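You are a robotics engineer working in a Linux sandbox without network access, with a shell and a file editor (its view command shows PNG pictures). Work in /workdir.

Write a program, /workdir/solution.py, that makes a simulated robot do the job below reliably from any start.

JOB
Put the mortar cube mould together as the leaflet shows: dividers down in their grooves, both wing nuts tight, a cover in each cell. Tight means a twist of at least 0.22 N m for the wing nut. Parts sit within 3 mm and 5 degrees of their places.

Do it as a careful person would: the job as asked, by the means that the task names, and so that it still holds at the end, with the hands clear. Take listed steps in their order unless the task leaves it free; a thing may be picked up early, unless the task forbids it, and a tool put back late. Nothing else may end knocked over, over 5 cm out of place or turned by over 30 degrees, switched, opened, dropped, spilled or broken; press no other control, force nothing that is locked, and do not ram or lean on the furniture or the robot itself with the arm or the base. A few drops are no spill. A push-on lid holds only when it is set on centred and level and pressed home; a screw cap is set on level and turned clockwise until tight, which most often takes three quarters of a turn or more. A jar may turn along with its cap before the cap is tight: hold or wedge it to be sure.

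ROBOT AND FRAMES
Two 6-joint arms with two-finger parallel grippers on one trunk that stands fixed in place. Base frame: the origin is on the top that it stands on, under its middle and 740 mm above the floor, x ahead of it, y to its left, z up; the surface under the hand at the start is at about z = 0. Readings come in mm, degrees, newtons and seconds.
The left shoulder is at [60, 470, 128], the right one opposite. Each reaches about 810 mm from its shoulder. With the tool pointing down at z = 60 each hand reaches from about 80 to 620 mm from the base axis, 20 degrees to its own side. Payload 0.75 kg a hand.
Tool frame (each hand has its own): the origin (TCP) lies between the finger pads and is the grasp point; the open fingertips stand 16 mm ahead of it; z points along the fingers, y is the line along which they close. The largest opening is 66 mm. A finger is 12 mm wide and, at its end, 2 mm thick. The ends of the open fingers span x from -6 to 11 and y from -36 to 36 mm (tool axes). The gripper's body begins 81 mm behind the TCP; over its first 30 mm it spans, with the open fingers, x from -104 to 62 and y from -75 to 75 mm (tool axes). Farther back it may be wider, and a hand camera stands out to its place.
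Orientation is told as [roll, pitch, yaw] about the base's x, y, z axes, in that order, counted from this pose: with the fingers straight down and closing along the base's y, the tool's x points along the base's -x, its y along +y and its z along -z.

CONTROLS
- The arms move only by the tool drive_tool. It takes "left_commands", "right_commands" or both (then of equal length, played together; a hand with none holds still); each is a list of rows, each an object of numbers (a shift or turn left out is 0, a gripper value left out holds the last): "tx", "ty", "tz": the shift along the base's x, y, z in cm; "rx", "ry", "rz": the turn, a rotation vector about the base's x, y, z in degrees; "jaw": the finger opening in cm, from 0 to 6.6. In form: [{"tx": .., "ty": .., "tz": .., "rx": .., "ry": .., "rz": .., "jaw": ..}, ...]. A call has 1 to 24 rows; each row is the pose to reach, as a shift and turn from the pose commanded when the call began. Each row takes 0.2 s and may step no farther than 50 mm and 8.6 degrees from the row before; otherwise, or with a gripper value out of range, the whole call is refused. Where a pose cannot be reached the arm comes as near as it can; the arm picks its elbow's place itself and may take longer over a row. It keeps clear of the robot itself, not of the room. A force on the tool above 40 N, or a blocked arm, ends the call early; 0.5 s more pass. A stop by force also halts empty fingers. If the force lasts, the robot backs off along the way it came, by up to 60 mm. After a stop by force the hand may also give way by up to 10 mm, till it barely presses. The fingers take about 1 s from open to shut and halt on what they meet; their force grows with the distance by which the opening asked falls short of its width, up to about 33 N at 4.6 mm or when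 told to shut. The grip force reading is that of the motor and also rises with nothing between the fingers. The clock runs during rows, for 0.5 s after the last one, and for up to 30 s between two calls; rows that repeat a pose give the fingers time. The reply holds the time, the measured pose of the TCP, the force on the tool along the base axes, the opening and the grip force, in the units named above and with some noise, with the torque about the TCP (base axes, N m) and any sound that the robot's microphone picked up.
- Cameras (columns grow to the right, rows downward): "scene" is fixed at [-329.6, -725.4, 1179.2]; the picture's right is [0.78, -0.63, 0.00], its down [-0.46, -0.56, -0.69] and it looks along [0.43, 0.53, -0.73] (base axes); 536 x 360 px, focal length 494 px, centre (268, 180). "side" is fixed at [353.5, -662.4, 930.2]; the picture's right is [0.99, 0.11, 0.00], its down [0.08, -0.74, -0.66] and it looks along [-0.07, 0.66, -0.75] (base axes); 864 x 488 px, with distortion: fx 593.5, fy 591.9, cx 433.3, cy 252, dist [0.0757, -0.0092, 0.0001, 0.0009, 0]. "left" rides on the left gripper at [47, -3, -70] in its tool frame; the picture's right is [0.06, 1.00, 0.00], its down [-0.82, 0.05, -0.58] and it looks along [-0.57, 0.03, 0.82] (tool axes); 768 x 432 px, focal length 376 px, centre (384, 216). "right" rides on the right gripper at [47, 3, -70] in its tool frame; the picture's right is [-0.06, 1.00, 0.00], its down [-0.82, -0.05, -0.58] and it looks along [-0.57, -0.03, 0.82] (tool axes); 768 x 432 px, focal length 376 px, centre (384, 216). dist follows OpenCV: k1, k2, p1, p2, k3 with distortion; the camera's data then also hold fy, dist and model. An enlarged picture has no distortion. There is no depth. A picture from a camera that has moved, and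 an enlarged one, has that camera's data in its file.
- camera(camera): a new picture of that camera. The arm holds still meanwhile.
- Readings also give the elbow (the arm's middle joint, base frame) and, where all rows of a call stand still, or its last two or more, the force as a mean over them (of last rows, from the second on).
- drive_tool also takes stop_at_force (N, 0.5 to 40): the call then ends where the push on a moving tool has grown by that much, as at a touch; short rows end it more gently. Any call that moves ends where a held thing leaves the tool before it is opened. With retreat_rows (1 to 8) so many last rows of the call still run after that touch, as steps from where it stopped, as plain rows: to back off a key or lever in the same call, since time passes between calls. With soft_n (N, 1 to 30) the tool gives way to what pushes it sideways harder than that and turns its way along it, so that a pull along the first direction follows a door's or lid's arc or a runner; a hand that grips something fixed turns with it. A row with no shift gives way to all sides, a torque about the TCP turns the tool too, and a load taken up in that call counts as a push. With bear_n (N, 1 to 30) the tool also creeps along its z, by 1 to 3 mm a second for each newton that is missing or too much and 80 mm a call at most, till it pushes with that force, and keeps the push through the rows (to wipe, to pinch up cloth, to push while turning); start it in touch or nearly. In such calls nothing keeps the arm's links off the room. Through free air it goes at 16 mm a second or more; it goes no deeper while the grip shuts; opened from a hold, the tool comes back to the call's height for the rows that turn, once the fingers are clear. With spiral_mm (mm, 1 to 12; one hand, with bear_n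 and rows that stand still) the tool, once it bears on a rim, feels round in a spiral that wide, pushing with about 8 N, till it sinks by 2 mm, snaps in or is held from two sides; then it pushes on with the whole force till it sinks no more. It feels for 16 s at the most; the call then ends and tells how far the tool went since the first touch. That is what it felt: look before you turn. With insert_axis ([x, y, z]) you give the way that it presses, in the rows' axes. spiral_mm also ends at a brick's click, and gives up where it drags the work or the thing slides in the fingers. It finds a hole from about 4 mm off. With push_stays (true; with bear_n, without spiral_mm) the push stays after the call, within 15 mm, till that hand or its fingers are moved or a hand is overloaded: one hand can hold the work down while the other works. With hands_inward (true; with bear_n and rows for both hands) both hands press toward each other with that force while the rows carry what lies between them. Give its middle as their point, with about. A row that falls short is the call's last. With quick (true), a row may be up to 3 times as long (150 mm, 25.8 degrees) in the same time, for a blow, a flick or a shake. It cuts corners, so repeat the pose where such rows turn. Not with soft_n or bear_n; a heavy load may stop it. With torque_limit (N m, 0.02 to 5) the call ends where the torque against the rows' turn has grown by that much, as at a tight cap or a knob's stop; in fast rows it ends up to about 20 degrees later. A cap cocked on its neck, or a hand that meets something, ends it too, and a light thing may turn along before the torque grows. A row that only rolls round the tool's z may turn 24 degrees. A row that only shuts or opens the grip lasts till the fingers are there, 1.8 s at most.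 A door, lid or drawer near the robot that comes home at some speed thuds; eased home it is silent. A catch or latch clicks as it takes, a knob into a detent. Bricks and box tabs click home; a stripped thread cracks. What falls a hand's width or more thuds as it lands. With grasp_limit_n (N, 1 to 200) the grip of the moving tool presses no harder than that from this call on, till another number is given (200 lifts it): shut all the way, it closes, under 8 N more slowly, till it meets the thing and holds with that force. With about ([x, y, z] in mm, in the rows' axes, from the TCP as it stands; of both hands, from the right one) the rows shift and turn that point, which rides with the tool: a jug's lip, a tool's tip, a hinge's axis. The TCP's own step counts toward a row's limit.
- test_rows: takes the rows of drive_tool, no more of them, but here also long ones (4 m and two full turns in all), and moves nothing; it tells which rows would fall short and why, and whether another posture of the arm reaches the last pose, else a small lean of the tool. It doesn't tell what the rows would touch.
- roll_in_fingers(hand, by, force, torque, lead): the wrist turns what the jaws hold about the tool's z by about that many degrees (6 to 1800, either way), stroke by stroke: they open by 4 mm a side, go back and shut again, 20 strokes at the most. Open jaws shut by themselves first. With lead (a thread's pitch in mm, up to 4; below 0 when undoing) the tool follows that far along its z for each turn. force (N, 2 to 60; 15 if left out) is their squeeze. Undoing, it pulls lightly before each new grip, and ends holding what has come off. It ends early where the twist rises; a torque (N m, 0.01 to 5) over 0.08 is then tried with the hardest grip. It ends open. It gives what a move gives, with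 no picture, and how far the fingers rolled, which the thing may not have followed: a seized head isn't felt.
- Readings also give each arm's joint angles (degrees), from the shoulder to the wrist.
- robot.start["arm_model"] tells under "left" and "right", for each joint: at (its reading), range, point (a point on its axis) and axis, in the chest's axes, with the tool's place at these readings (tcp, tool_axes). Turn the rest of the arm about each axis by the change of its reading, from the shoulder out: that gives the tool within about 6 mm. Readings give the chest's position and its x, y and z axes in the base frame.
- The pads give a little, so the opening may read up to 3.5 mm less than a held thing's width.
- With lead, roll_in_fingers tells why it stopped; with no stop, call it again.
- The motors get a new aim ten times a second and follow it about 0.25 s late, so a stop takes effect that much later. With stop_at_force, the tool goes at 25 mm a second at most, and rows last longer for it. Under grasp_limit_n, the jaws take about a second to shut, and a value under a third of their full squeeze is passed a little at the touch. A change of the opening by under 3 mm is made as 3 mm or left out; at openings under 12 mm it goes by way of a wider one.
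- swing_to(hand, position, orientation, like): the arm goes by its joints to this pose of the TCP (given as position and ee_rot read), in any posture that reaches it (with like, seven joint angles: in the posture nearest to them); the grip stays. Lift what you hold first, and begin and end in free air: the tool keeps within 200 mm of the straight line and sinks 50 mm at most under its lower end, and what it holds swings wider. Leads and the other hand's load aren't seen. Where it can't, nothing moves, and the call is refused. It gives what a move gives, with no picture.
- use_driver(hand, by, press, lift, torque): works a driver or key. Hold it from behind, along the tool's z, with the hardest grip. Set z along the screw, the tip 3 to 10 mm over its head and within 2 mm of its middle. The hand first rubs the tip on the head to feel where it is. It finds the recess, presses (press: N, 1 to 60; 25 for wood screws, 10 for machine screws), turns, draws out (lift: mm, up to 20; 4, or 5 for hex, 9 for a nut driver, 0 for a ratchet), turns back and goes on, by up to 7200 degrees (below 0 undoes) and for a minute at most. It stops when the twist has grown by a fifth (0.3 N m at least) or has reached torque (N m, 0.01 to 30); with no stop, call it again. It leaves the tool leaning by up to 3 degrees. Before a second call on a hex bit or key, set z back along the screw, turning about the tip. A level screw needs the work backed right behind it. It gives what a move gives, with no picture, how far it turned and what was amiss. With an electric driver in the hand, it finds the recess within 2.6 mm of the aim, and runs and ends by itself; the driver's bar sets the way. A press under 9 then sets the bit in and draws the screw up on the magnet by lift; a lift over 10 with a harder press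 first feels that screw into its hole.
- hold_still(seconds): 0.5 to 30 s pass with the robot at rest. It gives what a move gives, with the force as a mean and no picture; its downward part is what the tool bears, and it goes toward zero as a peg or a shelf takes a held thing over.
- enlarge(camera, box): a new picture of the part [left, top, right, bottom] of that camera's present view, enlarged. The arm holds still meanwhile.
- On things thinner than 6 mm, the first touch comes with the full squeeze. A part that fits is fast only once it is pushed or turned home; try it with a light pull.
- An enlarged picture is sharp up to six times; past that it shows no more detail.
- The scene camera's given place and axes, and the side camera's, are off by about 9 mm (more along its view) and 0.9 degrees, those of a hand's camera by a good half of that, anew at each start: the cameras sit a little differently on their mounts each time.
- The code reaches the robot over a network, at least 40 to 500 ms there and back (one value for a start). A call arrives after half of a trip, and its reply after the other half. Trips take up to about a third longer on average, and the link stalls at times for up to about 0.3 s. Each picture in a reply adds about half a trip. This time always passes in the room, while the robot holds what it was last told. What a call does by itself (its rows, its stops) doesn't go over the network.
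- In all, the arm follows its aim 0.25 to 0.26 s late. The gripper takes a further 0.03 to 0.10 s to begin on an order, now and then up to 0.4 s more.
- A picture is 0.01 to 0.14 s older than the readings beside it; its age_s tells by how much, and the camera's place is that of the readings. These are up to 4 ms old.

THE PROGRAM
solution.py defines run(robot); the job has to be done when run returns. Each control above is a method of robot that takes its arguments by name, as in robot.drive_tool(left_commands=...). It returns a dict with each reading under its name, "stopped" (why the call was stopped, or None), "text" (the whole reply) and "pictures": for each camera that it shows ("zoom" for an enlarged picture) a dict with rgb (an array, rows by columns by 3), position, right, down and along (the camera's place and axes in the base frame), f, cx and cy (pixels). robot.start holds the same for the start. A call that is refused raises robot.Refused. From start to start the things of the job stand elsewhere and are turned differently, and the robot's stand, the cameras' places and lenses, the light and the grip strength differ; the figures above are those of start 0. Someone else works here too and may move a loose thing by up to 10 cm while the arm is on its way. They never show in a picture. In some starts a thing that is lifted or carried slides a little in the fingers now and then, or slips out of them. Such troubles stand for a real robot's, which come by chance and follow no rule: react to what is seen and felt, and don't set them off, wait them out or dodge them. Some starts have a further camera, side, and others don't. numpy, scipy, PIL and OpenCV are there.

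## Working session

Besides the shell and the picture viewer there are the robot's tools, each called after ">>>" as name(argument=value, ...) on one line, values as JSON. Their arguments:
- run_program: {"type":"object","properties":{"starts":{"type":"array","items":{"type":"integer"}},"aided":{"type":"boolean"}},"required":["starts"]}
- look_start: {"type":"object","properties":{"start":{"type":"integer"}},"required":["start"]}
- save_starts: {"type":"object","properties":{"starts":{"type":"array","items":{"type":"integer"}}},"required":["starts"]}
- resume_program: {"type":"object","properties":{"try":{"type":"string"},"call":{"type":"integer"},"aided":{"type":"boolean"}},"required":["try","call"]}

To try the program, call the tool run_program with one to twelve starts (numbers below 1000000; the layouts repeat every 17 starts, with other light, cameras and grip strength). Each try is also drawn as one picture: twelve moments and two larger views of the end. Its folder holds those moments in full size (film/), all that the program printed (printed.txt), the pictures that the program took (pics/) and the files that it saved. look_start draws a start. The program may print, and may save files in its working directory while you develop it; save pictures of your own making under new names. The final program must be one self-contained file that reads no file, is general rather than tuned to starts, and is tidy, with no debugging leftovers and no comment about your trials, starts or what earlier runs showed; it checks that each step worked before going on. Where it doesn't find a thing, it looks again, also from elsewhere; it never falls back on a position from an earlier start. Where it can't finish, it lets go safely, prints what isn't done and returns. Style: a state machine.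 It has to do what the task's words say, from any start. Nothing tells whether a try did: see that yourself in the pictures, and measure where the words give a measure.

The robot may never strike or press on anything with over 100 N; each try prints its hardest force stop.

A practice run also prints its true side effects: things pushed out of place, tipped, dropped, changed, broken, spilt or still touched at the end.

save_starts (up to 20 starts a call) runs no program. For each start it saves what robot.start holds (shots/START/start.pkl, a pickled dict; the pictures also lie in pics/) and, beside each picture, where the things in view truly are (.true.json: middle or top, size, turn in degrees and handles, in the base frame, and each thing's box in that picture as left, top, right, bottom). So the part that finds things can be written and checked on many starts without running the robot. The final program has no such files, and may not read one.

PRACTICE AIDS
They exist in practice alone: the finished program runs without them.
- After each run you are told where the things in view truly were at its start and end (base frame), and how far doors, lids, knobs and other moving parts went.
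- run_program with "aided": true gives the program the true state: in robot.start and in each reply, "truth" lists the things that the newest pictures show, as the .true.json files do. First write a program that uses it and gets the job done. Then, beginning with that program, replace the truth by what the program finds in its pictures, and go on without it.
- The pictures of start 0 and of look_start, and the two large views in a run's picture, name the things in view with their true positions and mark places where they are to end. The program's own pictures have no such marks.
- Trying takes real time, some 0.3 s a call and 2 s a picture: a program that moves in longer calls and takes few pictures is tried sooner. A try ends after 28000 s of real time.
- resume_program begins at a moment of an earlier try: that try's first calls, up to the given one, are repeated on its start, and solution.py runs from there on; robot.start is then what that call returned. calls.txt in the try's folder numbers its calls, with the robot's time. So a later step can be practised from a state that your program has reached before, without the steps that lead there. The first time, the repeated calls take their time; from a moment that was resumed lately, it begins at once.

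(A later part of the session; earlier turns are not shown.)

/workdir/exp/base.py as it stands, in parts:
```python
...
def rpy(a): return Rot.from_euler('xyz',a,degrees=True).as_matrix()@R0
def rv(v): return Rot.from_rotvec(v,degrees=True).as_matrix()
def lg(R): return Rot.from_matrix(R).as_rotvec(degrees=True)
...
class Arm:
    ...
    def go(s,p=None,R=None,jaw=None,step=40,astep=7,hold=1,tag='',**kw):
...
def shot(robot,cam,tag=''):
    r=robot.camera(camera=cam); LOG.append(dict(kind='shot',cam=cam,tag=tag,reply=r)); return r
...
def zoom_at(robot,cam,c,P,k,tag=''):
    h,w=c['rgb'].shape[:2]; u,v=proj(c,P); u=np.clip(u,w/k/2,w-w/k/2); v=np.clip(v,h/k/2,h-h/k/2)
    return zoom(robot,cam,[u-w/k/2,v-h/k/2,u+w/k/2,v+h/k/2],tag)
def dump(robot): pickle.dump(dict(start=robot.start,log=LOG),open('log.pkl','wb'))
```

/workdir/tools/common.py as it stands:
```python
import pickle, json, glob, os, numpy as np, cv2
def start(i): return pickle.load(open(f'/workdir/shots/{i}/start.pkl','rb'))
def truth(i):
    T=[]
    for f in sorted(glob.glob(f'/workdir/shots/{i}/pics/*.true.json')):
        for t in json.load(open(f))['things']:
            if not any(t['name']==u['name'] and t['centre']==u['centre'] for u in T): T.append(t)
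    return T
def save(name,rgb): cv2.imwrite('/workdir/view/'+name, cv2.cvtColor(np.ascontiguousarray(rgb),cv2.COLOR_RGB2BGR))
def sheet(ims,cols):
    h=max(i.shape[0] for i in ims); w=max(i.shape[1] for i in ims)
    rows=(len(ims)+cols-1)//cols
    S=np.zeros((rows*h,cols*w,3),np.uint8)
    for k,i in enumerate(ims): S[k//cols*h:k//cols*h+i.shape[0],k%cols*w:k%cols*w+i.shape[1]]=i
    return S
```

```bash
cd /workdir; head -c 7500 runs/003_start2/printed.txt; cd tools; python3 -c "
from common import *
D=pickle.load(open('/workdir/runs/003_start2/log.pkl','rb'))
print([(i,l.get('cam'),l['tag']) for i,l in enumerate(D['log'][:48])])
"
```

```text
[('mould plate', [345.0, 42.0, 49.0], 88.0), ('mould wall', [493.0, 240.0, 25.0], -100.0), ('mould wall', [475.0, -25.0, 25.0], 87.0)]
a left t 16.5 cmd [300. 200. 250.] err [-2.8  3.3 -0.4] [ 0.5  0.3 -0. ] F [-8.7, 10.5, -7.2] gap 66.0 None rt 0.4
time_s: 16.5
left_position: [297.2, 203.3, 249.6]
left_ee_rot: [0.5, 0.3, 0.0]
left_force: [-8.7, 10.5, -7.2]
left_torque: [0.24, 0.34, -0.04]
left_finger_gap: 66.0
left_gripper_force: 0.0
left_joint angles: [48.4, 0.0, 0.0, 85.9, 0.0, 94.7, 48.4]
left_elbow: [100.1, 425.0, 427.9]
right_position: [395.9, -469.8, 204.7]
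right_ee_rot: [0.1, 0.7, 0.2]
right_force: [-0.6, -0.5, -0.6]
right_torque: [-0.02, -0.09, 0.04]
right_finger_gap: 66.0
right_gripper_force: 0.1
right_joint angles: [0.0, -3.8, 0.0, 99.0, 0.1, 85.6, -0.2]
right_elbow: [100.0, -470.0, 430.9]
left joints allow a turn about the tool's z of: [220.0, -120.0]
chest position: [-0.1, 0.1, 128.1]
chest axes: [[1.0, 0.0, 0.0], [0.0, 1.0, 0.0], [0.0, 0.0, 1.0]]
[]
b left t 20.0 cmd [320. 120. 170.] err [-1.1  4.7 -1.6] [0.2 1.  0.6] F [-8.9, 13.8, -3.1] gap 66.0 None rt 0.7
[319.3, 123.9, 169.0] [-0.9, 0.1, -89.5] [-7.3, 11.4, -3.6]
[319.8, 122.3, 169.2] [-0.8, -0.1, -89.5] [-2.9, 4.6, 0.3]
taken
s0 left t 34.8 cmd [321.5 120.  170. ] err [-1.6  2.1 -0.8] [-0.1  0.8  0.4] F [-8.1, 10.2, -3.9] gap 66.0 None rt 0.2
s0 left t 36.0 cmd [323. 120. 170.] err [-2.9  1.5 -2.1] [-0.   0.9  0.2] F [-9.3, 12.6, -4.6] gap 66.0 None rt 0.2
s0 left t 37.0 cmd [324.5 120.  170. ] err [-3.1  1.9 -2.2] [-0.   0.9  0.2] F [-10.5, 11.7, -4.3] gap 66.0 None rt 0.2
s0 left t 38.2 cmd [326. 120. 170.] err [-3.5  1.9 -2. ] [-0.1  0.8  0.2] F [-11.2, 12.8, -5.5] gap 66.0 None rt 0.2
s0 left t 39.3 cmd [327.5 120.  170. ] err [-2.8  1.4 -1.8] [-0.1  0.8  0.2] F [-8.3, 10.4, -4.8] gap 66.0 None rt 0.2
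s0 left t 40.4 cmd [329. 120. 170.] err [-2.5  1.7 -2. ] [-0.1  0.8  0.1] F [-11.3, 13.4, -6.6] gap 66.0 None rt 0.3
s0 left t 41.5 cmd [330.5 120.  170. ] err [-2.9  1.4 -1.8] [-0.2  0.8  0.1] F [-11.1, 12.5, -5.8] gap 66.0 None rt 0.2
s0 left t 42.6 cmd [332. 120. 170.] err [-2.3  1.7 -1.5] [-0.2  0.8  0.2] F [-10.6, 14.5, -5.8] gap 66.0 None rt 0.2
s0 left t 43.7 cmd [330.5 120.  170. ] err [-0.7  1.7 -1.4] [-0.2  0.8  0.2] F [-6.1, 8.5, -2.9] gap 66.0 None rt 0.2
s0 left t 44.8 cmd [329. 120. 170.] err [ 0.6  1.5 -1.6] [-0.2  0.8  0.1] F [2.9, -1.2, 3.3] gap 66.0 None rt 0.2
s0 left t 45.9 cmd [327.5 120.  170. ] err [ 1.4  1.3 -1.9] [-0.2  0.8  0.1] F [5.9, -5.8, 5.3] gap 66.0 None rt 0.3
s0 left t 47.0 cmd [326. 120. 170.] err [ 0.5  1.2 -3.9] [0.1 1.  0.1] F [7.7, -8.2, 5.6] gap 66.0 None rt 0.2
s0 left t 48.1 cmd [324.5 120.  170. ] err [ 0.6  1.  -4.7] [0.2 1.1 0.1] F [8.2, -7.9, 5.8] gap 66.0 None rt 0.2
s0 left t 49.3 cmd [323. 120. 170.] err [ 1.4  1.  -5.8] [0.4 1.2 0.1] F [8.0, -9.3, 5.3] gap 66.0 None rt 0.2
s0 left t 50.4 cmd [321.5 120.  170. ] err [ 1.2  0.8 -6.2] [0.4 1.3 0.2] F [8.7, -10.0, 4.2] gap 66.0 None rt 0.2
s0 left t 51.5 cmd [320. 120. 170.] err [ 1.7  0.5 -7.5] [0.5 1.3 0.2] F [8.7, -10.4, 4.9] gap 66.0 None rt 0.3
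s1 left t 52.6 cmd [320.  121.5 170. ] err [ 0.9 -0.4 -9. ] [0.7 1.4 0.2] F [10.2, -12.5, 5.1] gap 66.0 None rt 0.2
s1 left t 53.7 cmd [320. 123. 170.] err [  0.1  -0.8 -10.6] [0.9 1.6 0.2] F [10.8, -13.5, 2.9] gap 66.0 None rt 0.2
s1 left t 54.8 cmd [320.  124.5 170. ] err [ -0.5  -1.6 -12.6] [1.  1.7 0.2] F [10.4, -15.2, 4.1] gap 66.0 None rt 0.2
s1 left t 55.9 cmd [320. 126. 170.] err [ -0.7  -0.8 -13.2] [1.1 1.8 0.2] F [11.3, -16.3, 3.4] gap 66.0 None rt 0.2
s1 left t 57.0 cmd [320.  127.5 170. ] err [ -0.4  -0.9 -12.7] [1.1 1.8 0.2] F [9.6, -12.8, 2.1] gap 66.0 None rt 0.3
s1 left t 58.1 cmd [320. 129. 170.] err [ -0.2  -1.3 -13.2] [1.  1.7 0.2] F [12.4, -15.1, 3.2] gap 66.0 None rt 0.2
s1 left t 59.2 cmd [320.  130.5 170. ] err [  0.   -1.9 -12.5] [1.  1.7 0.1] F [10.8, -15.8, 2.9] gap 66.0 None rt 0.2
s1 left t 60.3 cmd [320. 132. 170.] err [ -0.8  -1.4 -12.6] [1.  1.7 0.1] F [10.4, -16.3, 2.6] gap 66.0 None rt 0.2
s1 left t 61.4 cmd [320.  130.5 170. ] err [ -0.9   0.2 -12.5] [1.  1.7 0.1] F [5.4, -7.7, -0.2] gap 66.0 None rt 0.2
s1 left t 62.5 cmd [320. 129. 170.] err [ -0.8   1.7 -12.2] [1.  1.7 0.1] F [0.5, -0.3, -4.7] gap 66.0 None rt 0.3
s1 left t 63.6 cmd [320.  127.5 170. ] err [ -0.1   2.5 -11.1] [0.8 1.6 0.1] F [-2.9, 5.4, -7.8] gap 66.0 None rt 0.2
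s1 left t 64.7 cmd [320. 126. 170.] err [-0.3  2.5 -9.5] [0.6 1.4 0.1] F [-4.2, 7.4, -7.6] gap 66.0 None rt 0.2
s1 left t 65.8 cmd [320.  124.5 170. ] err [-0.4  2.4 -7.6] [0.4 1.2 0.2] F [-6.0, 8.2, -6.3] gap 66.0 None rt 0.2
s1 left t 66.9 cmd [320. 123. 170.] err [-0.6  2.5 -6.1] [0.2 1.1 0.2] F [-7.5, 11.0, -7.3] gap 66.0 None rt 0.2
s1 left t 68.0 cmd [320.  121.5 170. ] err [-0.6  2.9 -4.4] [0.1 1.  0.2] F [-7.4, 11.2, -5.1] gap 66.0 None rt 0.3
s1 left t 69.1 cmd [320. 120. 170.] err [-0.9  3.6 -3.4] [-0.1  0.9  0.2] F [-9.0, 12.3, -5.9] gap 66.0 None rt 0.2
s2 left t 70.3 cmd [320.  120.  171.5] err [-0.8  3.  -3.2] [-0.1  0.9  0.2] F [-7.2, 11.5, -5.7] gap 66.0 None rt 0.2
s2 left t 71.4 cmd [320. 120. 173.] err [-0.6  2.8 -3. ] [-0.1  0.9  0.2] F [-9.4, 13.2, -7.5] gap 66.0 None rt 0.2
s2 left t 72.5 cmd [320.  120.  174.5] err [-0.6  2.6 -3.8] [-0.1  0.9  0.2] F [-9.7, 12.6, -7.3] gap 66.0 None rt 0.2
s2 left t 73.6 cmd [320. 120. 176.] err [-0.6  2.6 -4.4] [-0.   1.   0.2] F [-8.1, 11.9, -6.5] gap 66.0 None rt 0.3
s2 left t 74.7 cmd [320.  120.  177.5] err [-0.7  2.7 -5.4] [-0.   1.   0.2] F [-8.6, 11.3, -6.7] gap 66.0 None rt 0.2
s2 left t 75.8 cmd [320. 120. 179.] err [-0.7  2.7 -5.3] [0.1 1.  0.2] F [-7.5, 11.5, -6.8] gap 66.0 None rt 0.2
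s2 left t 76.9 cmd [320.  120.  180.5] err [-1.1  2.8 -4.7] [0.1 1.1 0.2] F [-7.8, 11.0, -7.0] gap 66.0 None rt 0.2
s2 left t 78.0 cmd [320. 120. 182.] err [-1.2  2.8 -5.7] [0.2 1.1 0.2] F [-7.2, 11.0, -6.0] gap 66.0 None rt 0.2
s2 left t 79.2 cmd [320.  120.  180.5] err [-0.9  2.5 -4. ] [0.2 1.1 0.2] F [-4.8, 6.4, -2.1] gap 66.0 None rt 0.3
s2 left t 80.2 cmd [320. 120. 179.] err [-0.9  2.4 -2.5] [0.1 1.1 0.2] F [-0.9, 1.8, 0.2] gap 66.0 None rt 0.2
s2 left t 81.4 cmd [320.  120.  177.5] err [-0.3  1.6 -1.2] [-0.1  0.9  0.2] F [0.1, 0.3, 2.8] gap 66.0 None rt 0.2
s2 left t 82.5 cmd [320. 120. 176.] err [0.  1.  0.2] [-0.3  0.8  0.2] F [3.1, -3.5, 6.2] gap 66.0 None rt 0.2
s2 left t 83.6 cmd [320.  120.  174.5] err [0.  1.  0.1] [-0.3  0.8  0.2] F [4.7, -5.5, 6.3] gap 66.0 None rt 0.2
s2 left t 84.7 cmd [320. 120. 173.] err [-0.1  1.2  0.1] [-0.3  0.8  0.2] F [4.5, -5.0, 6.1] gap 66.0 None rt 0.3
s2 left t 85.8 cmd [320.  120.  171.5] err [0.  1.1 0.1] [-0.3  0.7  0.2] F [3.5, -4.7, 5.9] gap 66.0 None rt 0.2
s2 left t 86.9 cmd [320. 120. 170.] err [-0.3  1.2  0.5] [-0.3  0.8  0.2] F [1.9, -1.9, 3.8] gap 66.0 None rt 0.2
[(0, 'scene', 'mould plate'), (1, 'scene', 'mould wall'), (2, 'scene', 'mould wall'), (3, 'scene', 'divider'), (4, 'scene', 'divider'), (5, 'scene', 'divider'), (6, 'scene', 'divider'), (7, 'scene', 'filling collar'), (8, 'scene', 'spacer'), (9, 'scene', 'spacer'), (10, 'scene', 'cell cover'), (11, 'scene', 'cell cover'), (12, 'scene', 'cell cover'), (13, 'scene', 'wing nut'), (14, 'scene', 'wing nut'), (15, 'scene', 'det'), (16, 'scene', 'det'), (17, 'scene', 'det'), (18, 'scene', 'det'), (19, 'scene', 'det'), (20, 'scene', 'det'), (21, 'scene', 'det'), (22, 'scene', 'det'), (23, 'side', 'mould plate'), (24, 'side', 'mould wall'), (25, 'side', 'mould wall'),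 (26, 'side', 'divider'), (27, 'side', 'divider'), (28, 'side', 'divider'), (29, 'side', 'divider'), (30, 'side', 'filling collar'), (31, 'side', 'spacer'), (32, 'side', 'spacer'), (33, 'side', 'cell cover'), (34, 'side', 'cell cover'), (35, 'side', 'cell cover'), (36, 'side', 'wing nut'), (37, 'side', 'wing nut'), (38, 'side', 'det'), (39, 'side', 'det'), (40, 'side', 'det'), (41, 'side', 'det'), (42, 'side', 'det'), (43, 'side', 'det'), (44, 'side', 'det'), (45, 'side', 'det'), (46, None, 'a'), (47, None, 'b')]
```

```bash
cd /workdir/tools; python3 -c "
from common import *
D=pickle.load(open('/workdir/runs/003_start2/log.pkl','rb'))
g=lambda i:list(D['log'][i]['reply']['pictures'].values())[0]['rgb']
def br(im): return (255*np.clip(im/255.*1.3,0,1)**0.8).astype(np.uint8)
save('a.png',br(sheet([g(i) for i in (38,39,41,43,37,31)],2)))
save('b.png',br(sheet([g(i) for i in (27,33,44,36,48,30)],2)))
"
```

```text
(no output)
```

View /workdir/view/a.png

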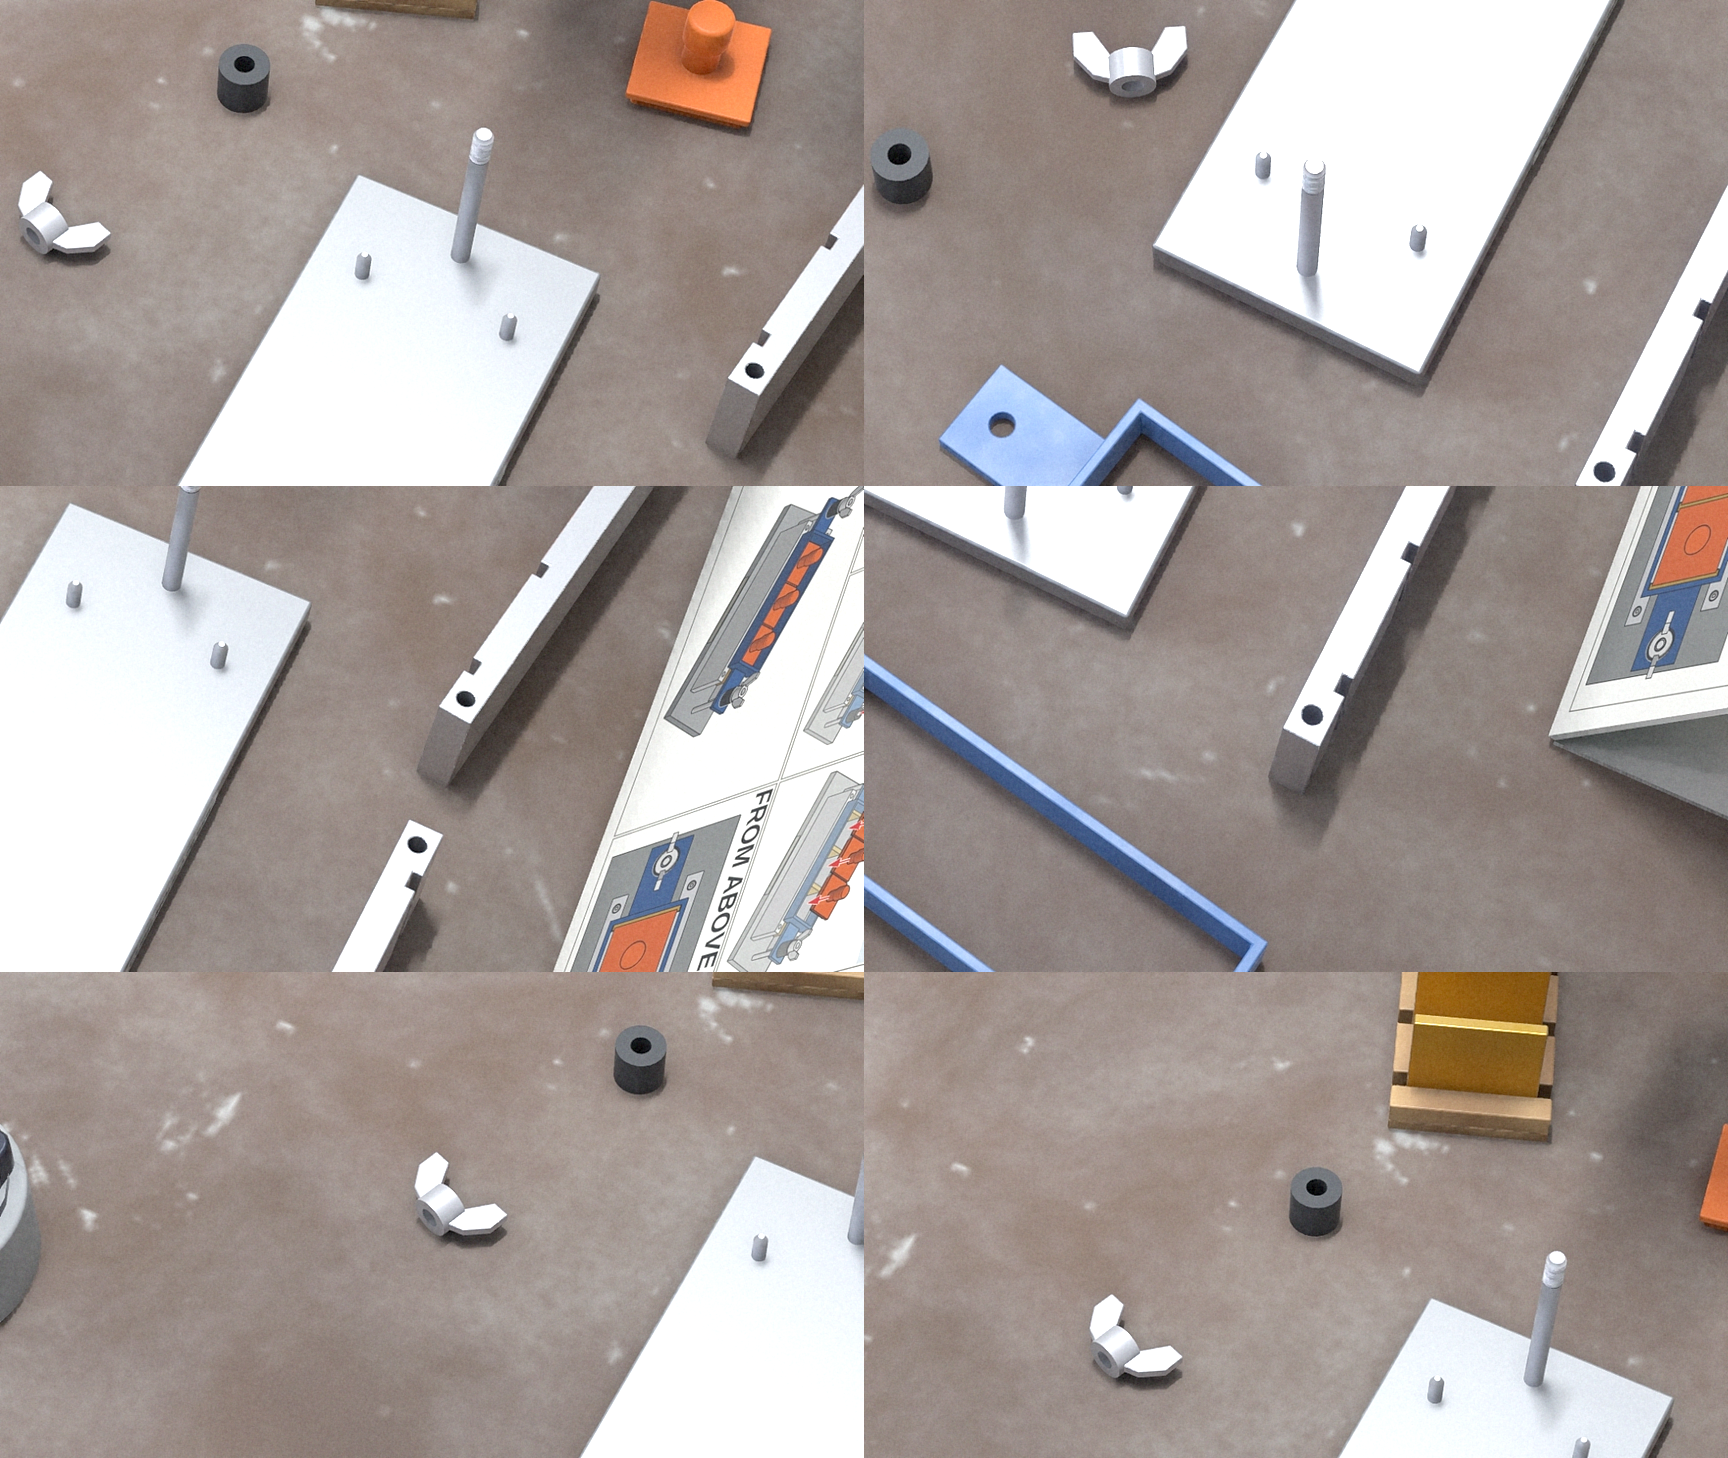

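View /workdir/view/b.png

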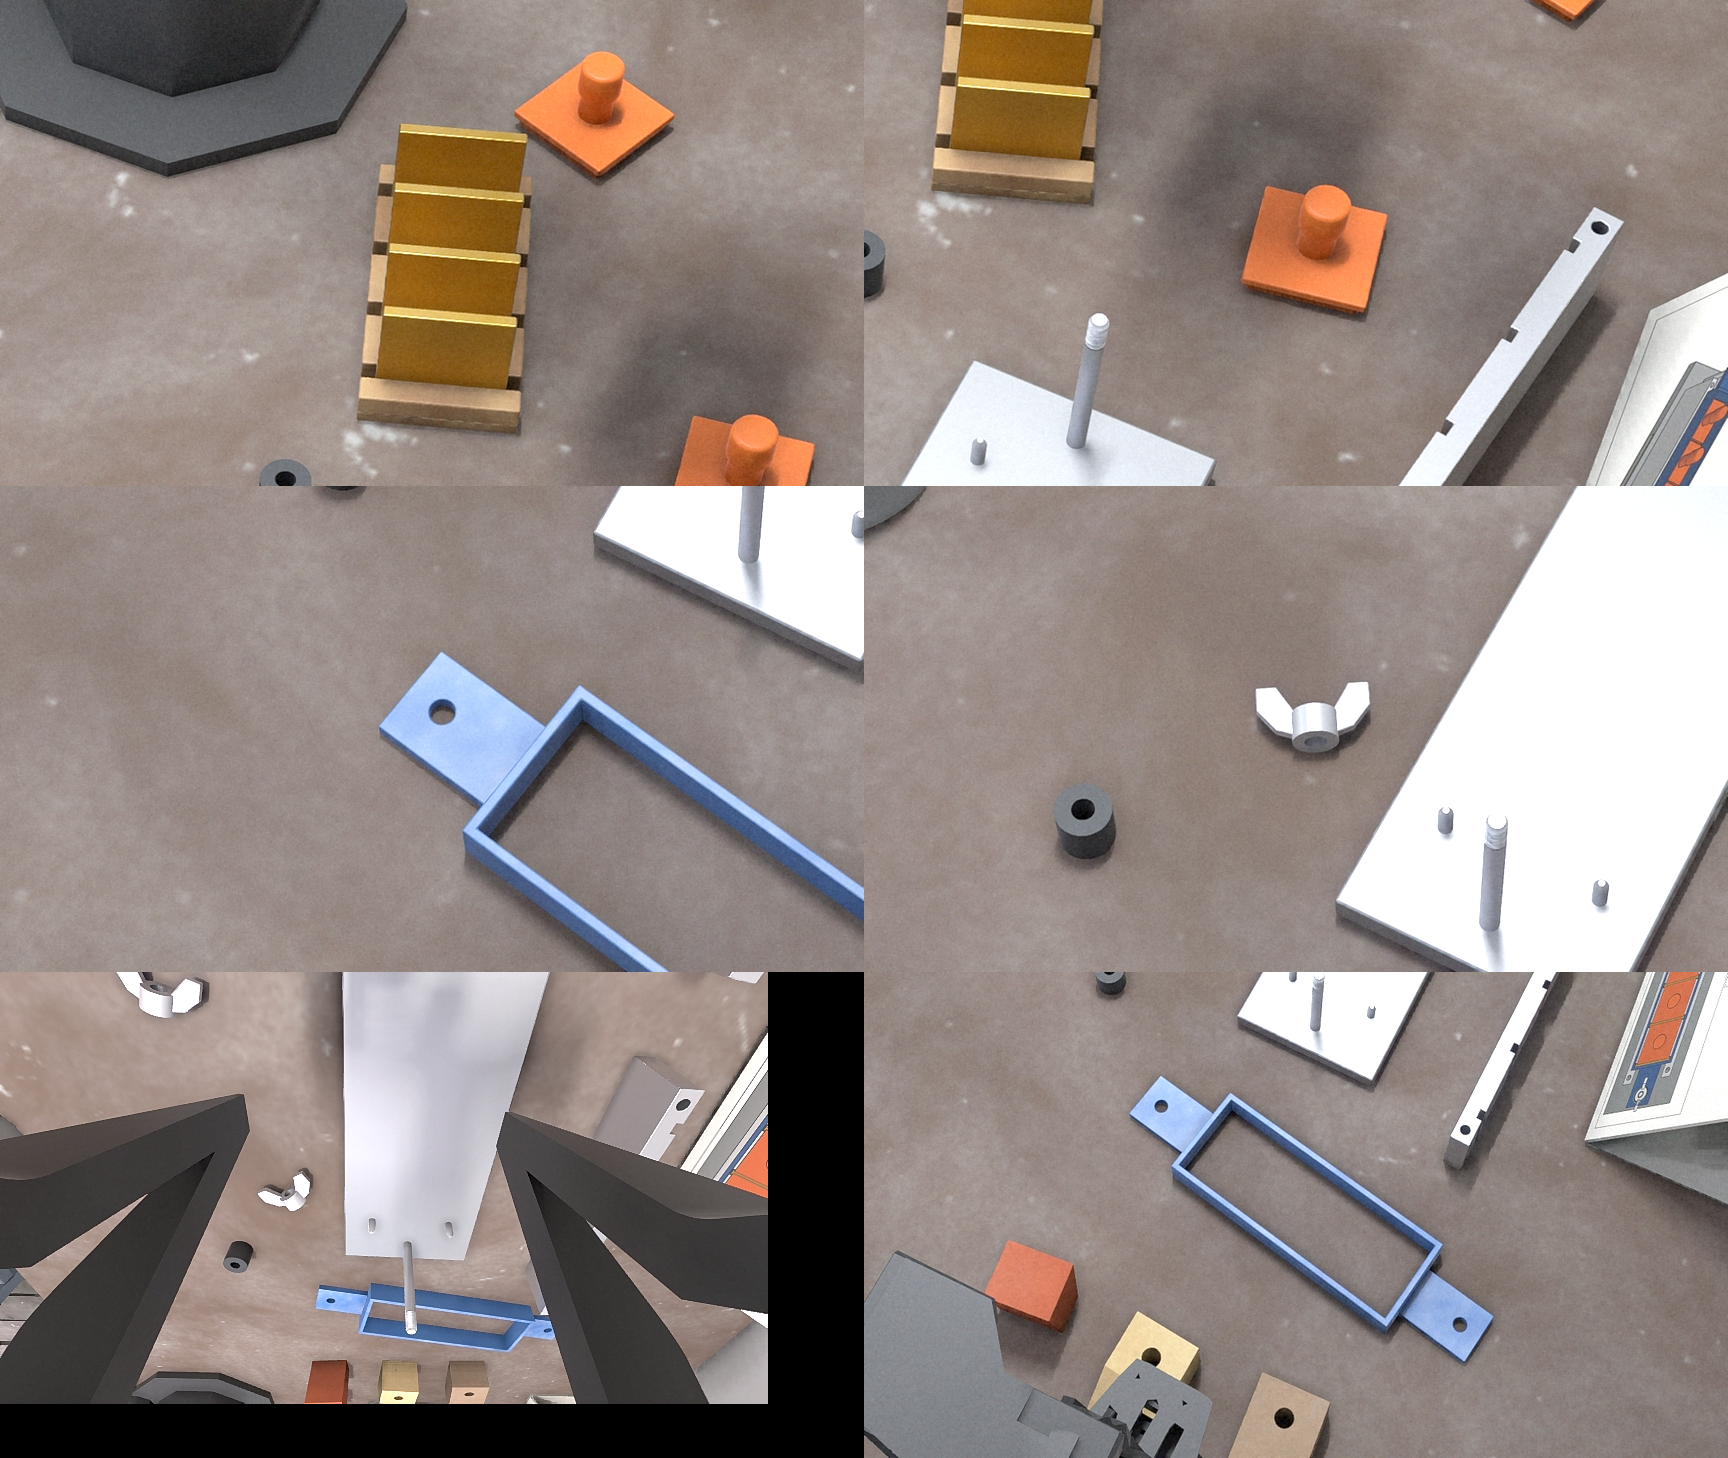

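```bash
cd /workdir/tools; python3 -c "
from common import *
for i in (0,2,5,9):
  m=start(i)['arm_model']
  for h in m:
    P=np.array(m[h]['point']); t=np.array(m[h]['tcp']); q=m[h]['at']
    u=P[3]-P[1]; f=P[5]-P[3]
    print(i,h,q, 'upper',np.linalg.norm(u).round(2),'ang',(np.degrees(np.arctan2(np.hypot(u[0],u[1])*np.sign(u[0]),u[2]))-q[1]).round(2),'fore',np.linalg.norm(f).round(2),'ang',(np.degrees(np.arctan2(np.hypot(f[0],f[1]),f[2]))-q[1]-q[3]).round(2),'tool',np.linalg.norm(t-P[5]).round(2), np.array(m[h]['tool_axes'])@(t-P[5]))
for i in range(17):
  s=start(i); print(i,[(k,p['f'],p['cx'],p['cy'],p['rgb'].shape[:2],p.get('dist') is not None) for k,p in s['pictures'].items()], s['pictures']['side']['position'])
"
```

```text
0 left [1.97, -15.73, 0.0, 97.94, 0.0, 98.24, 1.84] upper 305.84 ang 11.23 fore 299.95 ang -0.01 tool 199.7 [2.2210000e-02 3.8130000e-02 1.9970969e+02]
0 right [0.1, -3.87, 0.0, 99.0, -0.12, 85.39, -0.24] upper 305.92 ang 11.23 fore 300.0 ang -0.0 tool 199.81 [1.4374000e-01 2.8940000e-02 1.9981578e+02]
2 left [25.14, -14.58, 0.0, 97.05, 0.06, 98.02, 25.11] upper 305.92 ang 11.23 fore 300.07 ang 0.0 tool 199.81 [1.2136000e-01 6.0860000e-02 1.9981346e+02]
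2 right [0.02, -3.82, 0.0, 98.97, 0.05, 85.43, -0.2] upper 305.85 ang 11.22 fore 300.01 ang -0.01 tool 199.71 [4.2190000e-02 2.5970000e-02 1.9971785e+02]
5 left [14.51, -12.55, 0.0, 90.73, -0.07, 102.46, 14.46] upper 305.88 ang 11.23 fore 299.95 ang -0.01 tool 199.81 [6.1780000e-02 1.0000000e-03 1.9980262e+02]
5 right [-0.11, -3.85, 0.0, 98.98, 0.16, 85.49, -0.23] upper 305.93 ang 11.23 fore 300.01 ang 0.01 tool 199.71 [ 8.2270000e-02 -5.7060000e-02  1.9970285e+02]
9 left [-2.64, -17.92, 0.0, 95.35, -0.06, 103.09, -2.66] upper 305.88 ang 11.23 fore 300.0 ang -0.0 tool 199.71 [1.4237000e-01 8.1260000e-02 1.9971506e+02]
9 right [0.06, -3.86, 0.0, 99.06, 0.0, 85.42, -0.21] upper 305.92 ang 11.22 fore 300.04 ang 0.0 tool 199.71 [1.2276000e-01 8.4000000e-03 1.9972079e+02]
0 [('scene', 494.5, 268.0, 180.0, (360, 536), False), ('right', 376.4, 384.0, 216.0, (432, 768), False), ('left', 376.4, 384.0, 216.0, (432, 768), False), ('side', 593.5, 433.3, 252.0, (488, 864), True)] [ 353.5 -662.4  930.2]
1 [('scene', 494.5, 268.0, 180.0, (360, 536), False), ('right', 376.4, 384.0, 216.0, (432, 768), False), ('left', 376.4, 384.0, 216.0, (432, 768), False), ('side', 663.0, 433.3, 252.0, (488, 864), True)] [ -474.3 -1722.3  1310.8]
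2 [('scene', 494.5, 268.0, 180.0, (360, 536), False), ('right', 376.4, 384.0, 216.0, (432, 768), False), ('left', 376.4, 384.0, 216.0, (432, 768), False), ('side', 488.6, 433.3, 252.0, (488, 864), True)] [ 501.  -501.7 1003. ]
3 [('scene', 419.2, 268.0, 180.0, (360, 536), False), ('right', 376.4, 384.0, 216.0, (432, 768), False), ('left', 376.4, 384.0, 216.0, (432, 768), False), ('side', 663.0, 433.3, 252.0, (488, 864), True)] [ 550.1 -733.6 1236.4]
4 [('scene', 450.4, 268.0, 180.0, (360, 536), False), ('right', 376.4, 384.0, 216.0, (432, 768), False), ('left', 376.4, 384.0, 216.0, (432, 768), False), ('side', 663.0, 433.3, 252.0, (488, 864), True)] [-823.7 -975.8 1124.9]
5 [('scene', 458.0, 268.0, 180.0, (360, 536), False), ('right', 376.4, 384.0, 216.0, (432, 768), False), ('left', 376.4, 384.0, 216.0, (432, 768), False), ('side', 663.0, 433.3, 252.0, (488, 864), True)] [ 512.  -947.  1057.7]
6 [('scene', 438.2, 268.0, 180.0, (360, 536), False), ('right', 376.4, 384.0, 216.0, (432, 768), False), ('left', 376.4, 384.0, 216.0, (432, 768), False), ('side', 663.0, 433.3, 252.0, (488, 864), True)] [-479.1 -810.7 1479.2]
7 [('scene', 415.1, 268.0, 180.0, (360, 536), False), ('right', 376.4, 384.0, 216.0, (432, 768), False), ('left', 376.4, 384.0, 216.0, (432, 768), False), ('side', 663.0, 433.3, 252.0, (488, 864), True)] [ -514.5 -1104.1  1234.8]
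8 [('scene', 375.1, 268.0, 180.0, (360, 536), False), ('right', 376.4, 384.0, 216.0, (432, 768), False), ('left', 376.4, 384.0, 216.0, (432, 768), False), ('side', 663.0, 433.3, 252.0, (488, 864), True)] [ 597.6 -698.7 1266.6]
9 [('scene', 490.2, 268.0, 180.0, (360, 536), False), ('right', 376.4, 384.0, 216.0, (432, 768), False), ('left', 376.4, 384.0, 216.0, (432, 768), False), ('side', 663.0, 433.3, 252.0, (488, 864), True)] [ -664.7 -1092.8  1171.8]
10 [('scene', 494.5, 268.0, 180.0, (360, 536), False), ('right', 376.4, 384.0, 216.0, (432, 768), False), ('left', 376.4, 384.0, 216.0, (432, 768), False), ('side', 663.0, 433.3, 252.0, (488, 864), True)] [    7.4 -1282.7  1315.4]
11 [('scene', 434.6, 268.0, 180.0, (360, 536), False), ('right', 376.4, 384.0, 216.0, (432, 768), False), ('left', 376.4, 384.0, 216.0, (432, 768), False), ('side', 663.0, 433.3, 252.0, (488, 864), True)] [ -664.5 -1630.   1479.4]
12 [('scene', 414.9, 268.0, 180.0, (360, 536), False), ('right', 376.4, 384.0, 216.0, (432, 768), False), ('left', 376.4, 384.0, 216.0, (432, 768), False), ('side', 663.0, 433.3, 252.0, (488, 864), True)] [-559.2 -960.1 1384.7]
13 [('scene', 494.5, 268.0, 180.0, (360, 536), False), ('right', 376.4, 384.0, 216.0, (432, 768), False), ('left', 376.4, 384.0, 216.0, (432, 768), False), ('side', 663.0, 433.3, 252.0, (488, 864), True)] [ -65.4 -612.7  810.4]
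14 [('scene', 480.6, 268.0, 180.0, (360, 536), False), ('right', 376.4, 384.0, 216.0, (432, 768), False), ('left', 376.4, 384.0, 216.0, (432, 768), False), ('side', 663.0, 433.3, 252.0, (488, 864), True)] [ -364.8 -1006.1  1458. ]
15 [('scene', 476.6, 268.0, 180.0, (360, 536), False), ('right', 376.4, 384.0, 216.0, (432, 768), False), ('left', 376.4, 384.0, 216.0, (432, 768), False), ('side', 663.0, 433.3, 252.0, (488, 864), True)] [-335.9 -870.1 1511.8]
16 [('scene', 494.5, 268.0, 180.0, (360, 536), False), ('right', 376.4, 384.0, 216.0, (432, 768), False), ('left', 376.4, 384.0, 216.0, (432, 768), False), ('side', 663.0, 433.3, 252.0, (488, 864), True)] [ -431.2 -1355.7  1043.9]
```

>>> save_starts(starts=[17,18,19,20,21,22,23,24,25,26,27,28,29,30,31,32,33])

```text
shots/17: start.pkl, pics/000_scene.true.json, pics/000_right.true.json, pics/000_left.true.json, pics/000_side.true.json
shots/18: start.pkl, pics/000_scene.true.json, pics/000_right.true.json, pics/000_left.true.json, pics/000_side.true.json
shots/19: start.pkl, pics/000_scene.true.json, pics/000_right.true.json, pics/000_left.true.json, pics/000_side.true.json
shots/20: start.pkl, pics/000_scene.true.json, pics/000_right.true.json, pics/000_left.true.json, pics/000_side.true.json
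shots/21: start.pkl, pics/000_scene.true.json, pics/000_right.true.json, pics/000_left.true.json, pics/000_side.true.json
shots/22: start.pkl, pics/000_scene.true.json, pics/000_right.true.json, pics/000_left.true.json, pics/000_side.true.json
shots/23: start.pkl, pics/000_scene.true.json, pics/000_right.true.json, pics/000_left.true.json, pics/000_side.true.json
shots/24: start.pkl, pics/000_scene.true.json, pics/000_right.true.json, pics/000_left.true.json, pics/000_side.true.json
shots/25: start.pkl, pics/000_scene.true.json, pics/000_right.true.json, pics/000_left.true.json, pics/000_side.true.json
shots/26: start.pkl, pics/000_scene.true.json, pics/000_right.true.json, pics/000_left.true.json, pics/000_side.true.json
shots/27: start.pkl, pics/000_scene.true.json, pics/000_right.true.json, pics/000_left.true.json, pics/000_side.true.json
shots/28: start.pkl, pics/000_scene.true.json, pics/000_right.true.json, pics/000_left.true.json, pics/000_side.true.json
shots/29: start.pkl, pics/000_scene.true.json, pics/000_right.true.json, pics/000_left.true.json, pics/000_side.true.json
shots/30: start.pkl, pics/000_scene.true.json, pics/000_right.true.json, pics/000_left.true.json, pics/000_side.true.json
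shots/31: start.pkl, pics/000_scene.true.json, pics/000_right.true.json, pics/000_left.true.json, pics/000_side.true.json
shots/32: start.pkl, pics/000_scene.true.json, pics/000_right.true.json, pics/000_left.true.json, pics/000_side.true.json
shots/33: start.pkl, pics/000_scene.true.json, pics/000_right.true.json, pics/000_left.true.json, pics/000_side.true.json
```

```bash
cd /workdir/tools; python3 -c "
from common import *
for i in range(17,34):
  s=start(i); T=truth(i); print(i,s['pictures']['scene']['position'],s['pictures']['scene']['f'],s['pictures']['left']['f'],[ (t['centre'],t['yaw']) for t in T if t['name'] in('mould plate','filling collar')])
"
cd /workdir
cat > exp/kin.py <<'EOF'
def fk(q,side):
    q=np.radians(q); c,s=np.cos,np.sin
    Rz=lambda a:np.array([[c(a),-s(a),0],[s(a),c(a),0],[0,0,1]]); Ry=lambda a:np.array([[c(a),0,s(a)],[0,1,0],[-s(a),0,c(a)]])
    A=Rz(q[0])@Ry(q[1]); e=np.array([60,470*side,128.])+A@[59.57,0,300.04]
    B=A@Ry(q[2]); w=e+B@[0,0,300]
    R=B@Rz(q[3])@Ry(q[4])@Rz(q[5]); return w+R@[0,0,199.75],R
def ik(p,R,side):
    w=p-R[:,2]*199.75-[60,470*side,128.]
    q0=np.arctan2(w[1],w[0]); r=np.hypot(w[0],w[1]); d=np.hypot(r,w[2])
    c=(d*d-305.9**2-300**2)/(2*305.9*300)
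    if abs(c)>0.995: return None
    b=np.arccos(c); a=np.arctan2(r,w[2])-np.arctan2(300*np.sin(b),305.9+300*c)
    q1=a-np.radians(11.23); q2=b+np.radians(11.23)
    B=Rot.from_euler('ZY',[q0,q1+q2]).as_matrix(); M=B.T@R
    return np.degrees([q0,q1,q2,np.arctan2(M[1,2],M[0,2]),np.arccos(M[2,2]),np.arctan2(M[2,1],-M[2,0])])
def jq(reply,h):
    q=np.delete(reply[h+'_joint angles'],2).astype(float)
    return q*([-1,1,1,-1,1,-1] if h=='left' else 1)
def pose(yaw,tilt=0,tdir=0):
    return rv(tilt*np.array([np.sin(np.radians(tdir)),-np.cos(np.radians(tdir)),0]))@rpy([0,0,yaw])
def goj(A,p,R,**kw):
    side=1 if A.h=='left' else -1
    q0=ik(A.p,A.R,side); q1=ik(np.array(p,float),R,side)
    if q1 is None or abs(q1[5])>165: print('skip',p); return None
    while abs(q1[5]-q0[5])>100:
        qm=q0.copy(); qm[5]+=np.sign(q1[5]-q0[5])*90; A.go(*fk(qm,side),hold=0,tag='via'); q0=qm
    return A.go(p,R,**kw)
EOF
cat > exp/e2.py <<'EOF'
def run(robot):
    S=robot.start
    L=Arm(robot,'left'); R=Arm(robot,'right')
    for A,sd in ((L,1),(R,-1)):
        p,Rm=fk(jq(S,A.h),sd); print(p-A.p,lg(Rm@A.R.T),ik(A.p,A.R,sd)-jq(S,A.h))
    L.go([250,520,300]); R.go([330,-470,300]); R.go([150,-750,300],pose(-70))
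    for cam in ('scene','side'):
        for t in S['truth']:
            zoom_at(robot,cam,S['pictures'][cam],t['centre'],3 if t['size'][0]>100 else 6,t['name'])
    rng=np.random.default_rng(1)
    for A,sd in ((L,1),(R,-1)):
        if sd<0: A.go([330,-470,300],pose(0))
        goj(A,[330,42+sd*90,230],pose(-90*sd))
        A.go([345,42+sd*70,135])
        for g in (66,50,35,20,10,0):
            A.go(jaw=g,hold=8,tag='gap'); shot(robot,A.h,'gap%d'%g)
        A.go([330,42+sd*90,200],jaw=66,hold=5)
        for yaw in (-90*sd,0,-45*sd):
            goj(A,[330,42+sd*130,200],pose(yaw))
            zoom_at(robot,'side',S['pictures']['side'],[330,42+sd*130,290],2.5,'grip')
            zoom_at(robot,'scene',S['pictures']['scene'],[330,42+sd*130,290],2,'grip')
        n=0
        while n<45:
            z=rng.uniform(140,220); yaw=rng.uniform(-180,180); tilt=rng.choice([0,0,rng.uniform(0,30)])
            if sd>0: aim=np.array([rng.uniform(230,430),rng.uniform(0,400),0])
            else: aim=np.array([rng.uniform(230,430),rng.uniform(-260,60),0])
            Rm=pose(yaw,tilt,rng.uniform(-180,180))
            d=Rm@[-0.57,0,0.82]; p=aim+d*(z/d[2])*0.8; p[2]=z
            q=ik(p,Rm,sd)
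            w=p-Rm[:,2]*150
            if q is None or abs(q[5])>160 or q[2]<30 or q[4]>120 or max(p[0],w[0])>430 or np.hypot(*w[:2])<230 or np.hypot(w[0]-60,w[1]-470*sd)<230 or d[2]>-0.5: continue
            goj(A,p,Rm,hold=3,tag='cal'); shot(robot,A.h,'cal'); n+=1
        goj(A,[300,sd*400,300],pose(0))
        if sd>0: L.go([250,520,300])
    dump(robot)
EOF
cat exp/base.py exp/kin.py exp/e2.py > solution.py
```

```text
17 [ -90.3 -548.8  961.4] 493.3 376.4 [([352.0, 115.0, 49.0], -90.0), ([284.0, -204.0, 10.0], -9.0)]
18 [ -91.1 -585.7  833.1] 464.5 376.4 [([369.0, 120.0, 49.0], -86.0), ([392.0, -194.0, 10.0], 3.0)]
19 [-323.8 -609.   718.5] 494.5 376.4 [([345.0, 42.0, 49.0], 88.0), ([391.0, -209.0, 10.0], 169.0)]
20 [ -40.4 -449.9  938.2] 419.0 376.4 [([321.0, 56.0, 49.0], -87.0), ([239.0, -283.0, 10.0], 12.0)]
21 [-249.5 -624.5 1253.6] 494.5 376.4 [([352.0, 124.0, 49.0], -94.0), ([407.0, -195.0, 10.0], 9.0)]
22 [-100.9 -388.2  998.1] 406.8 376.4 [([350.0, 113.0, 49.0], -88.0), ([377.0, -190.0, 10.0], 0.0)]
23 [  11.9 -484.6  967.9] 435.1 376.4 [([333.0, 138.0, 49.0], -82.0), ([366.0, -220.0, 10.0], -165.0)]
24 [ -81.6 -501.2  939.9] 426.9 376.4 [([349.0, 77.0, 49.0], -91.0), ([341.0, -190.0, 10.0], 4.0)]
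25 [ -97.  -462.4  932.9] 423.5 376.4 [([263.0, 241.0, 49.0], -170.0), ([179.0, -147.0, 10.0], -154.0)]
26 [-462.8 -838.4  938. ] 494.5 376.4 [([358.0, 43.0, 49.0], -91.0), ([335.0, -202.0, 10.0], 0.0)]
27 [ -60.4 -572.   919.6] 473.9 376.4 [([212.0, 165.0, 49.0], 173.0), ([230.0, 10.0, 10.0], -167.0)]
28 [-286.5 -637.2  779.8] 463.3 376.4 [([324.0, 127.0, 49.0], -91.0), ([365.0, -198.0, 10.0], 4.0)]
29 [-237.6 -950.2  984.9] 494.5 376.4 [([352.0, 65.0, 49.0], -90.0), ([543.0, -294.0, 10.0], 2.0)]
30 [ -77.9 -408.7  940.8] 399.9 376.4 [([360.0, 67.0, 49.0], -93.0), ([296.0, -276.0, 10.0], 15.0)]
31 [-311.7 -564.   760.1] 471.3 376.4 [([213.0, 44.0, 49.0], 1.0), ([289.0, -236.0, 10.0], 11.0)]
32 [-255.2 -974.3  837.6] 494.5 376.4 [([359.0, 66.0, 49.0], -88.0), ([353.0, -240.0, 10.0], 5.0)]
33 [-200.3 -652.3 1282.6] 494.5 376.4 [([308.0, 121.0, 49.0], -95.0), ([447.0, -240.0, 10.0], 11.0)]
```

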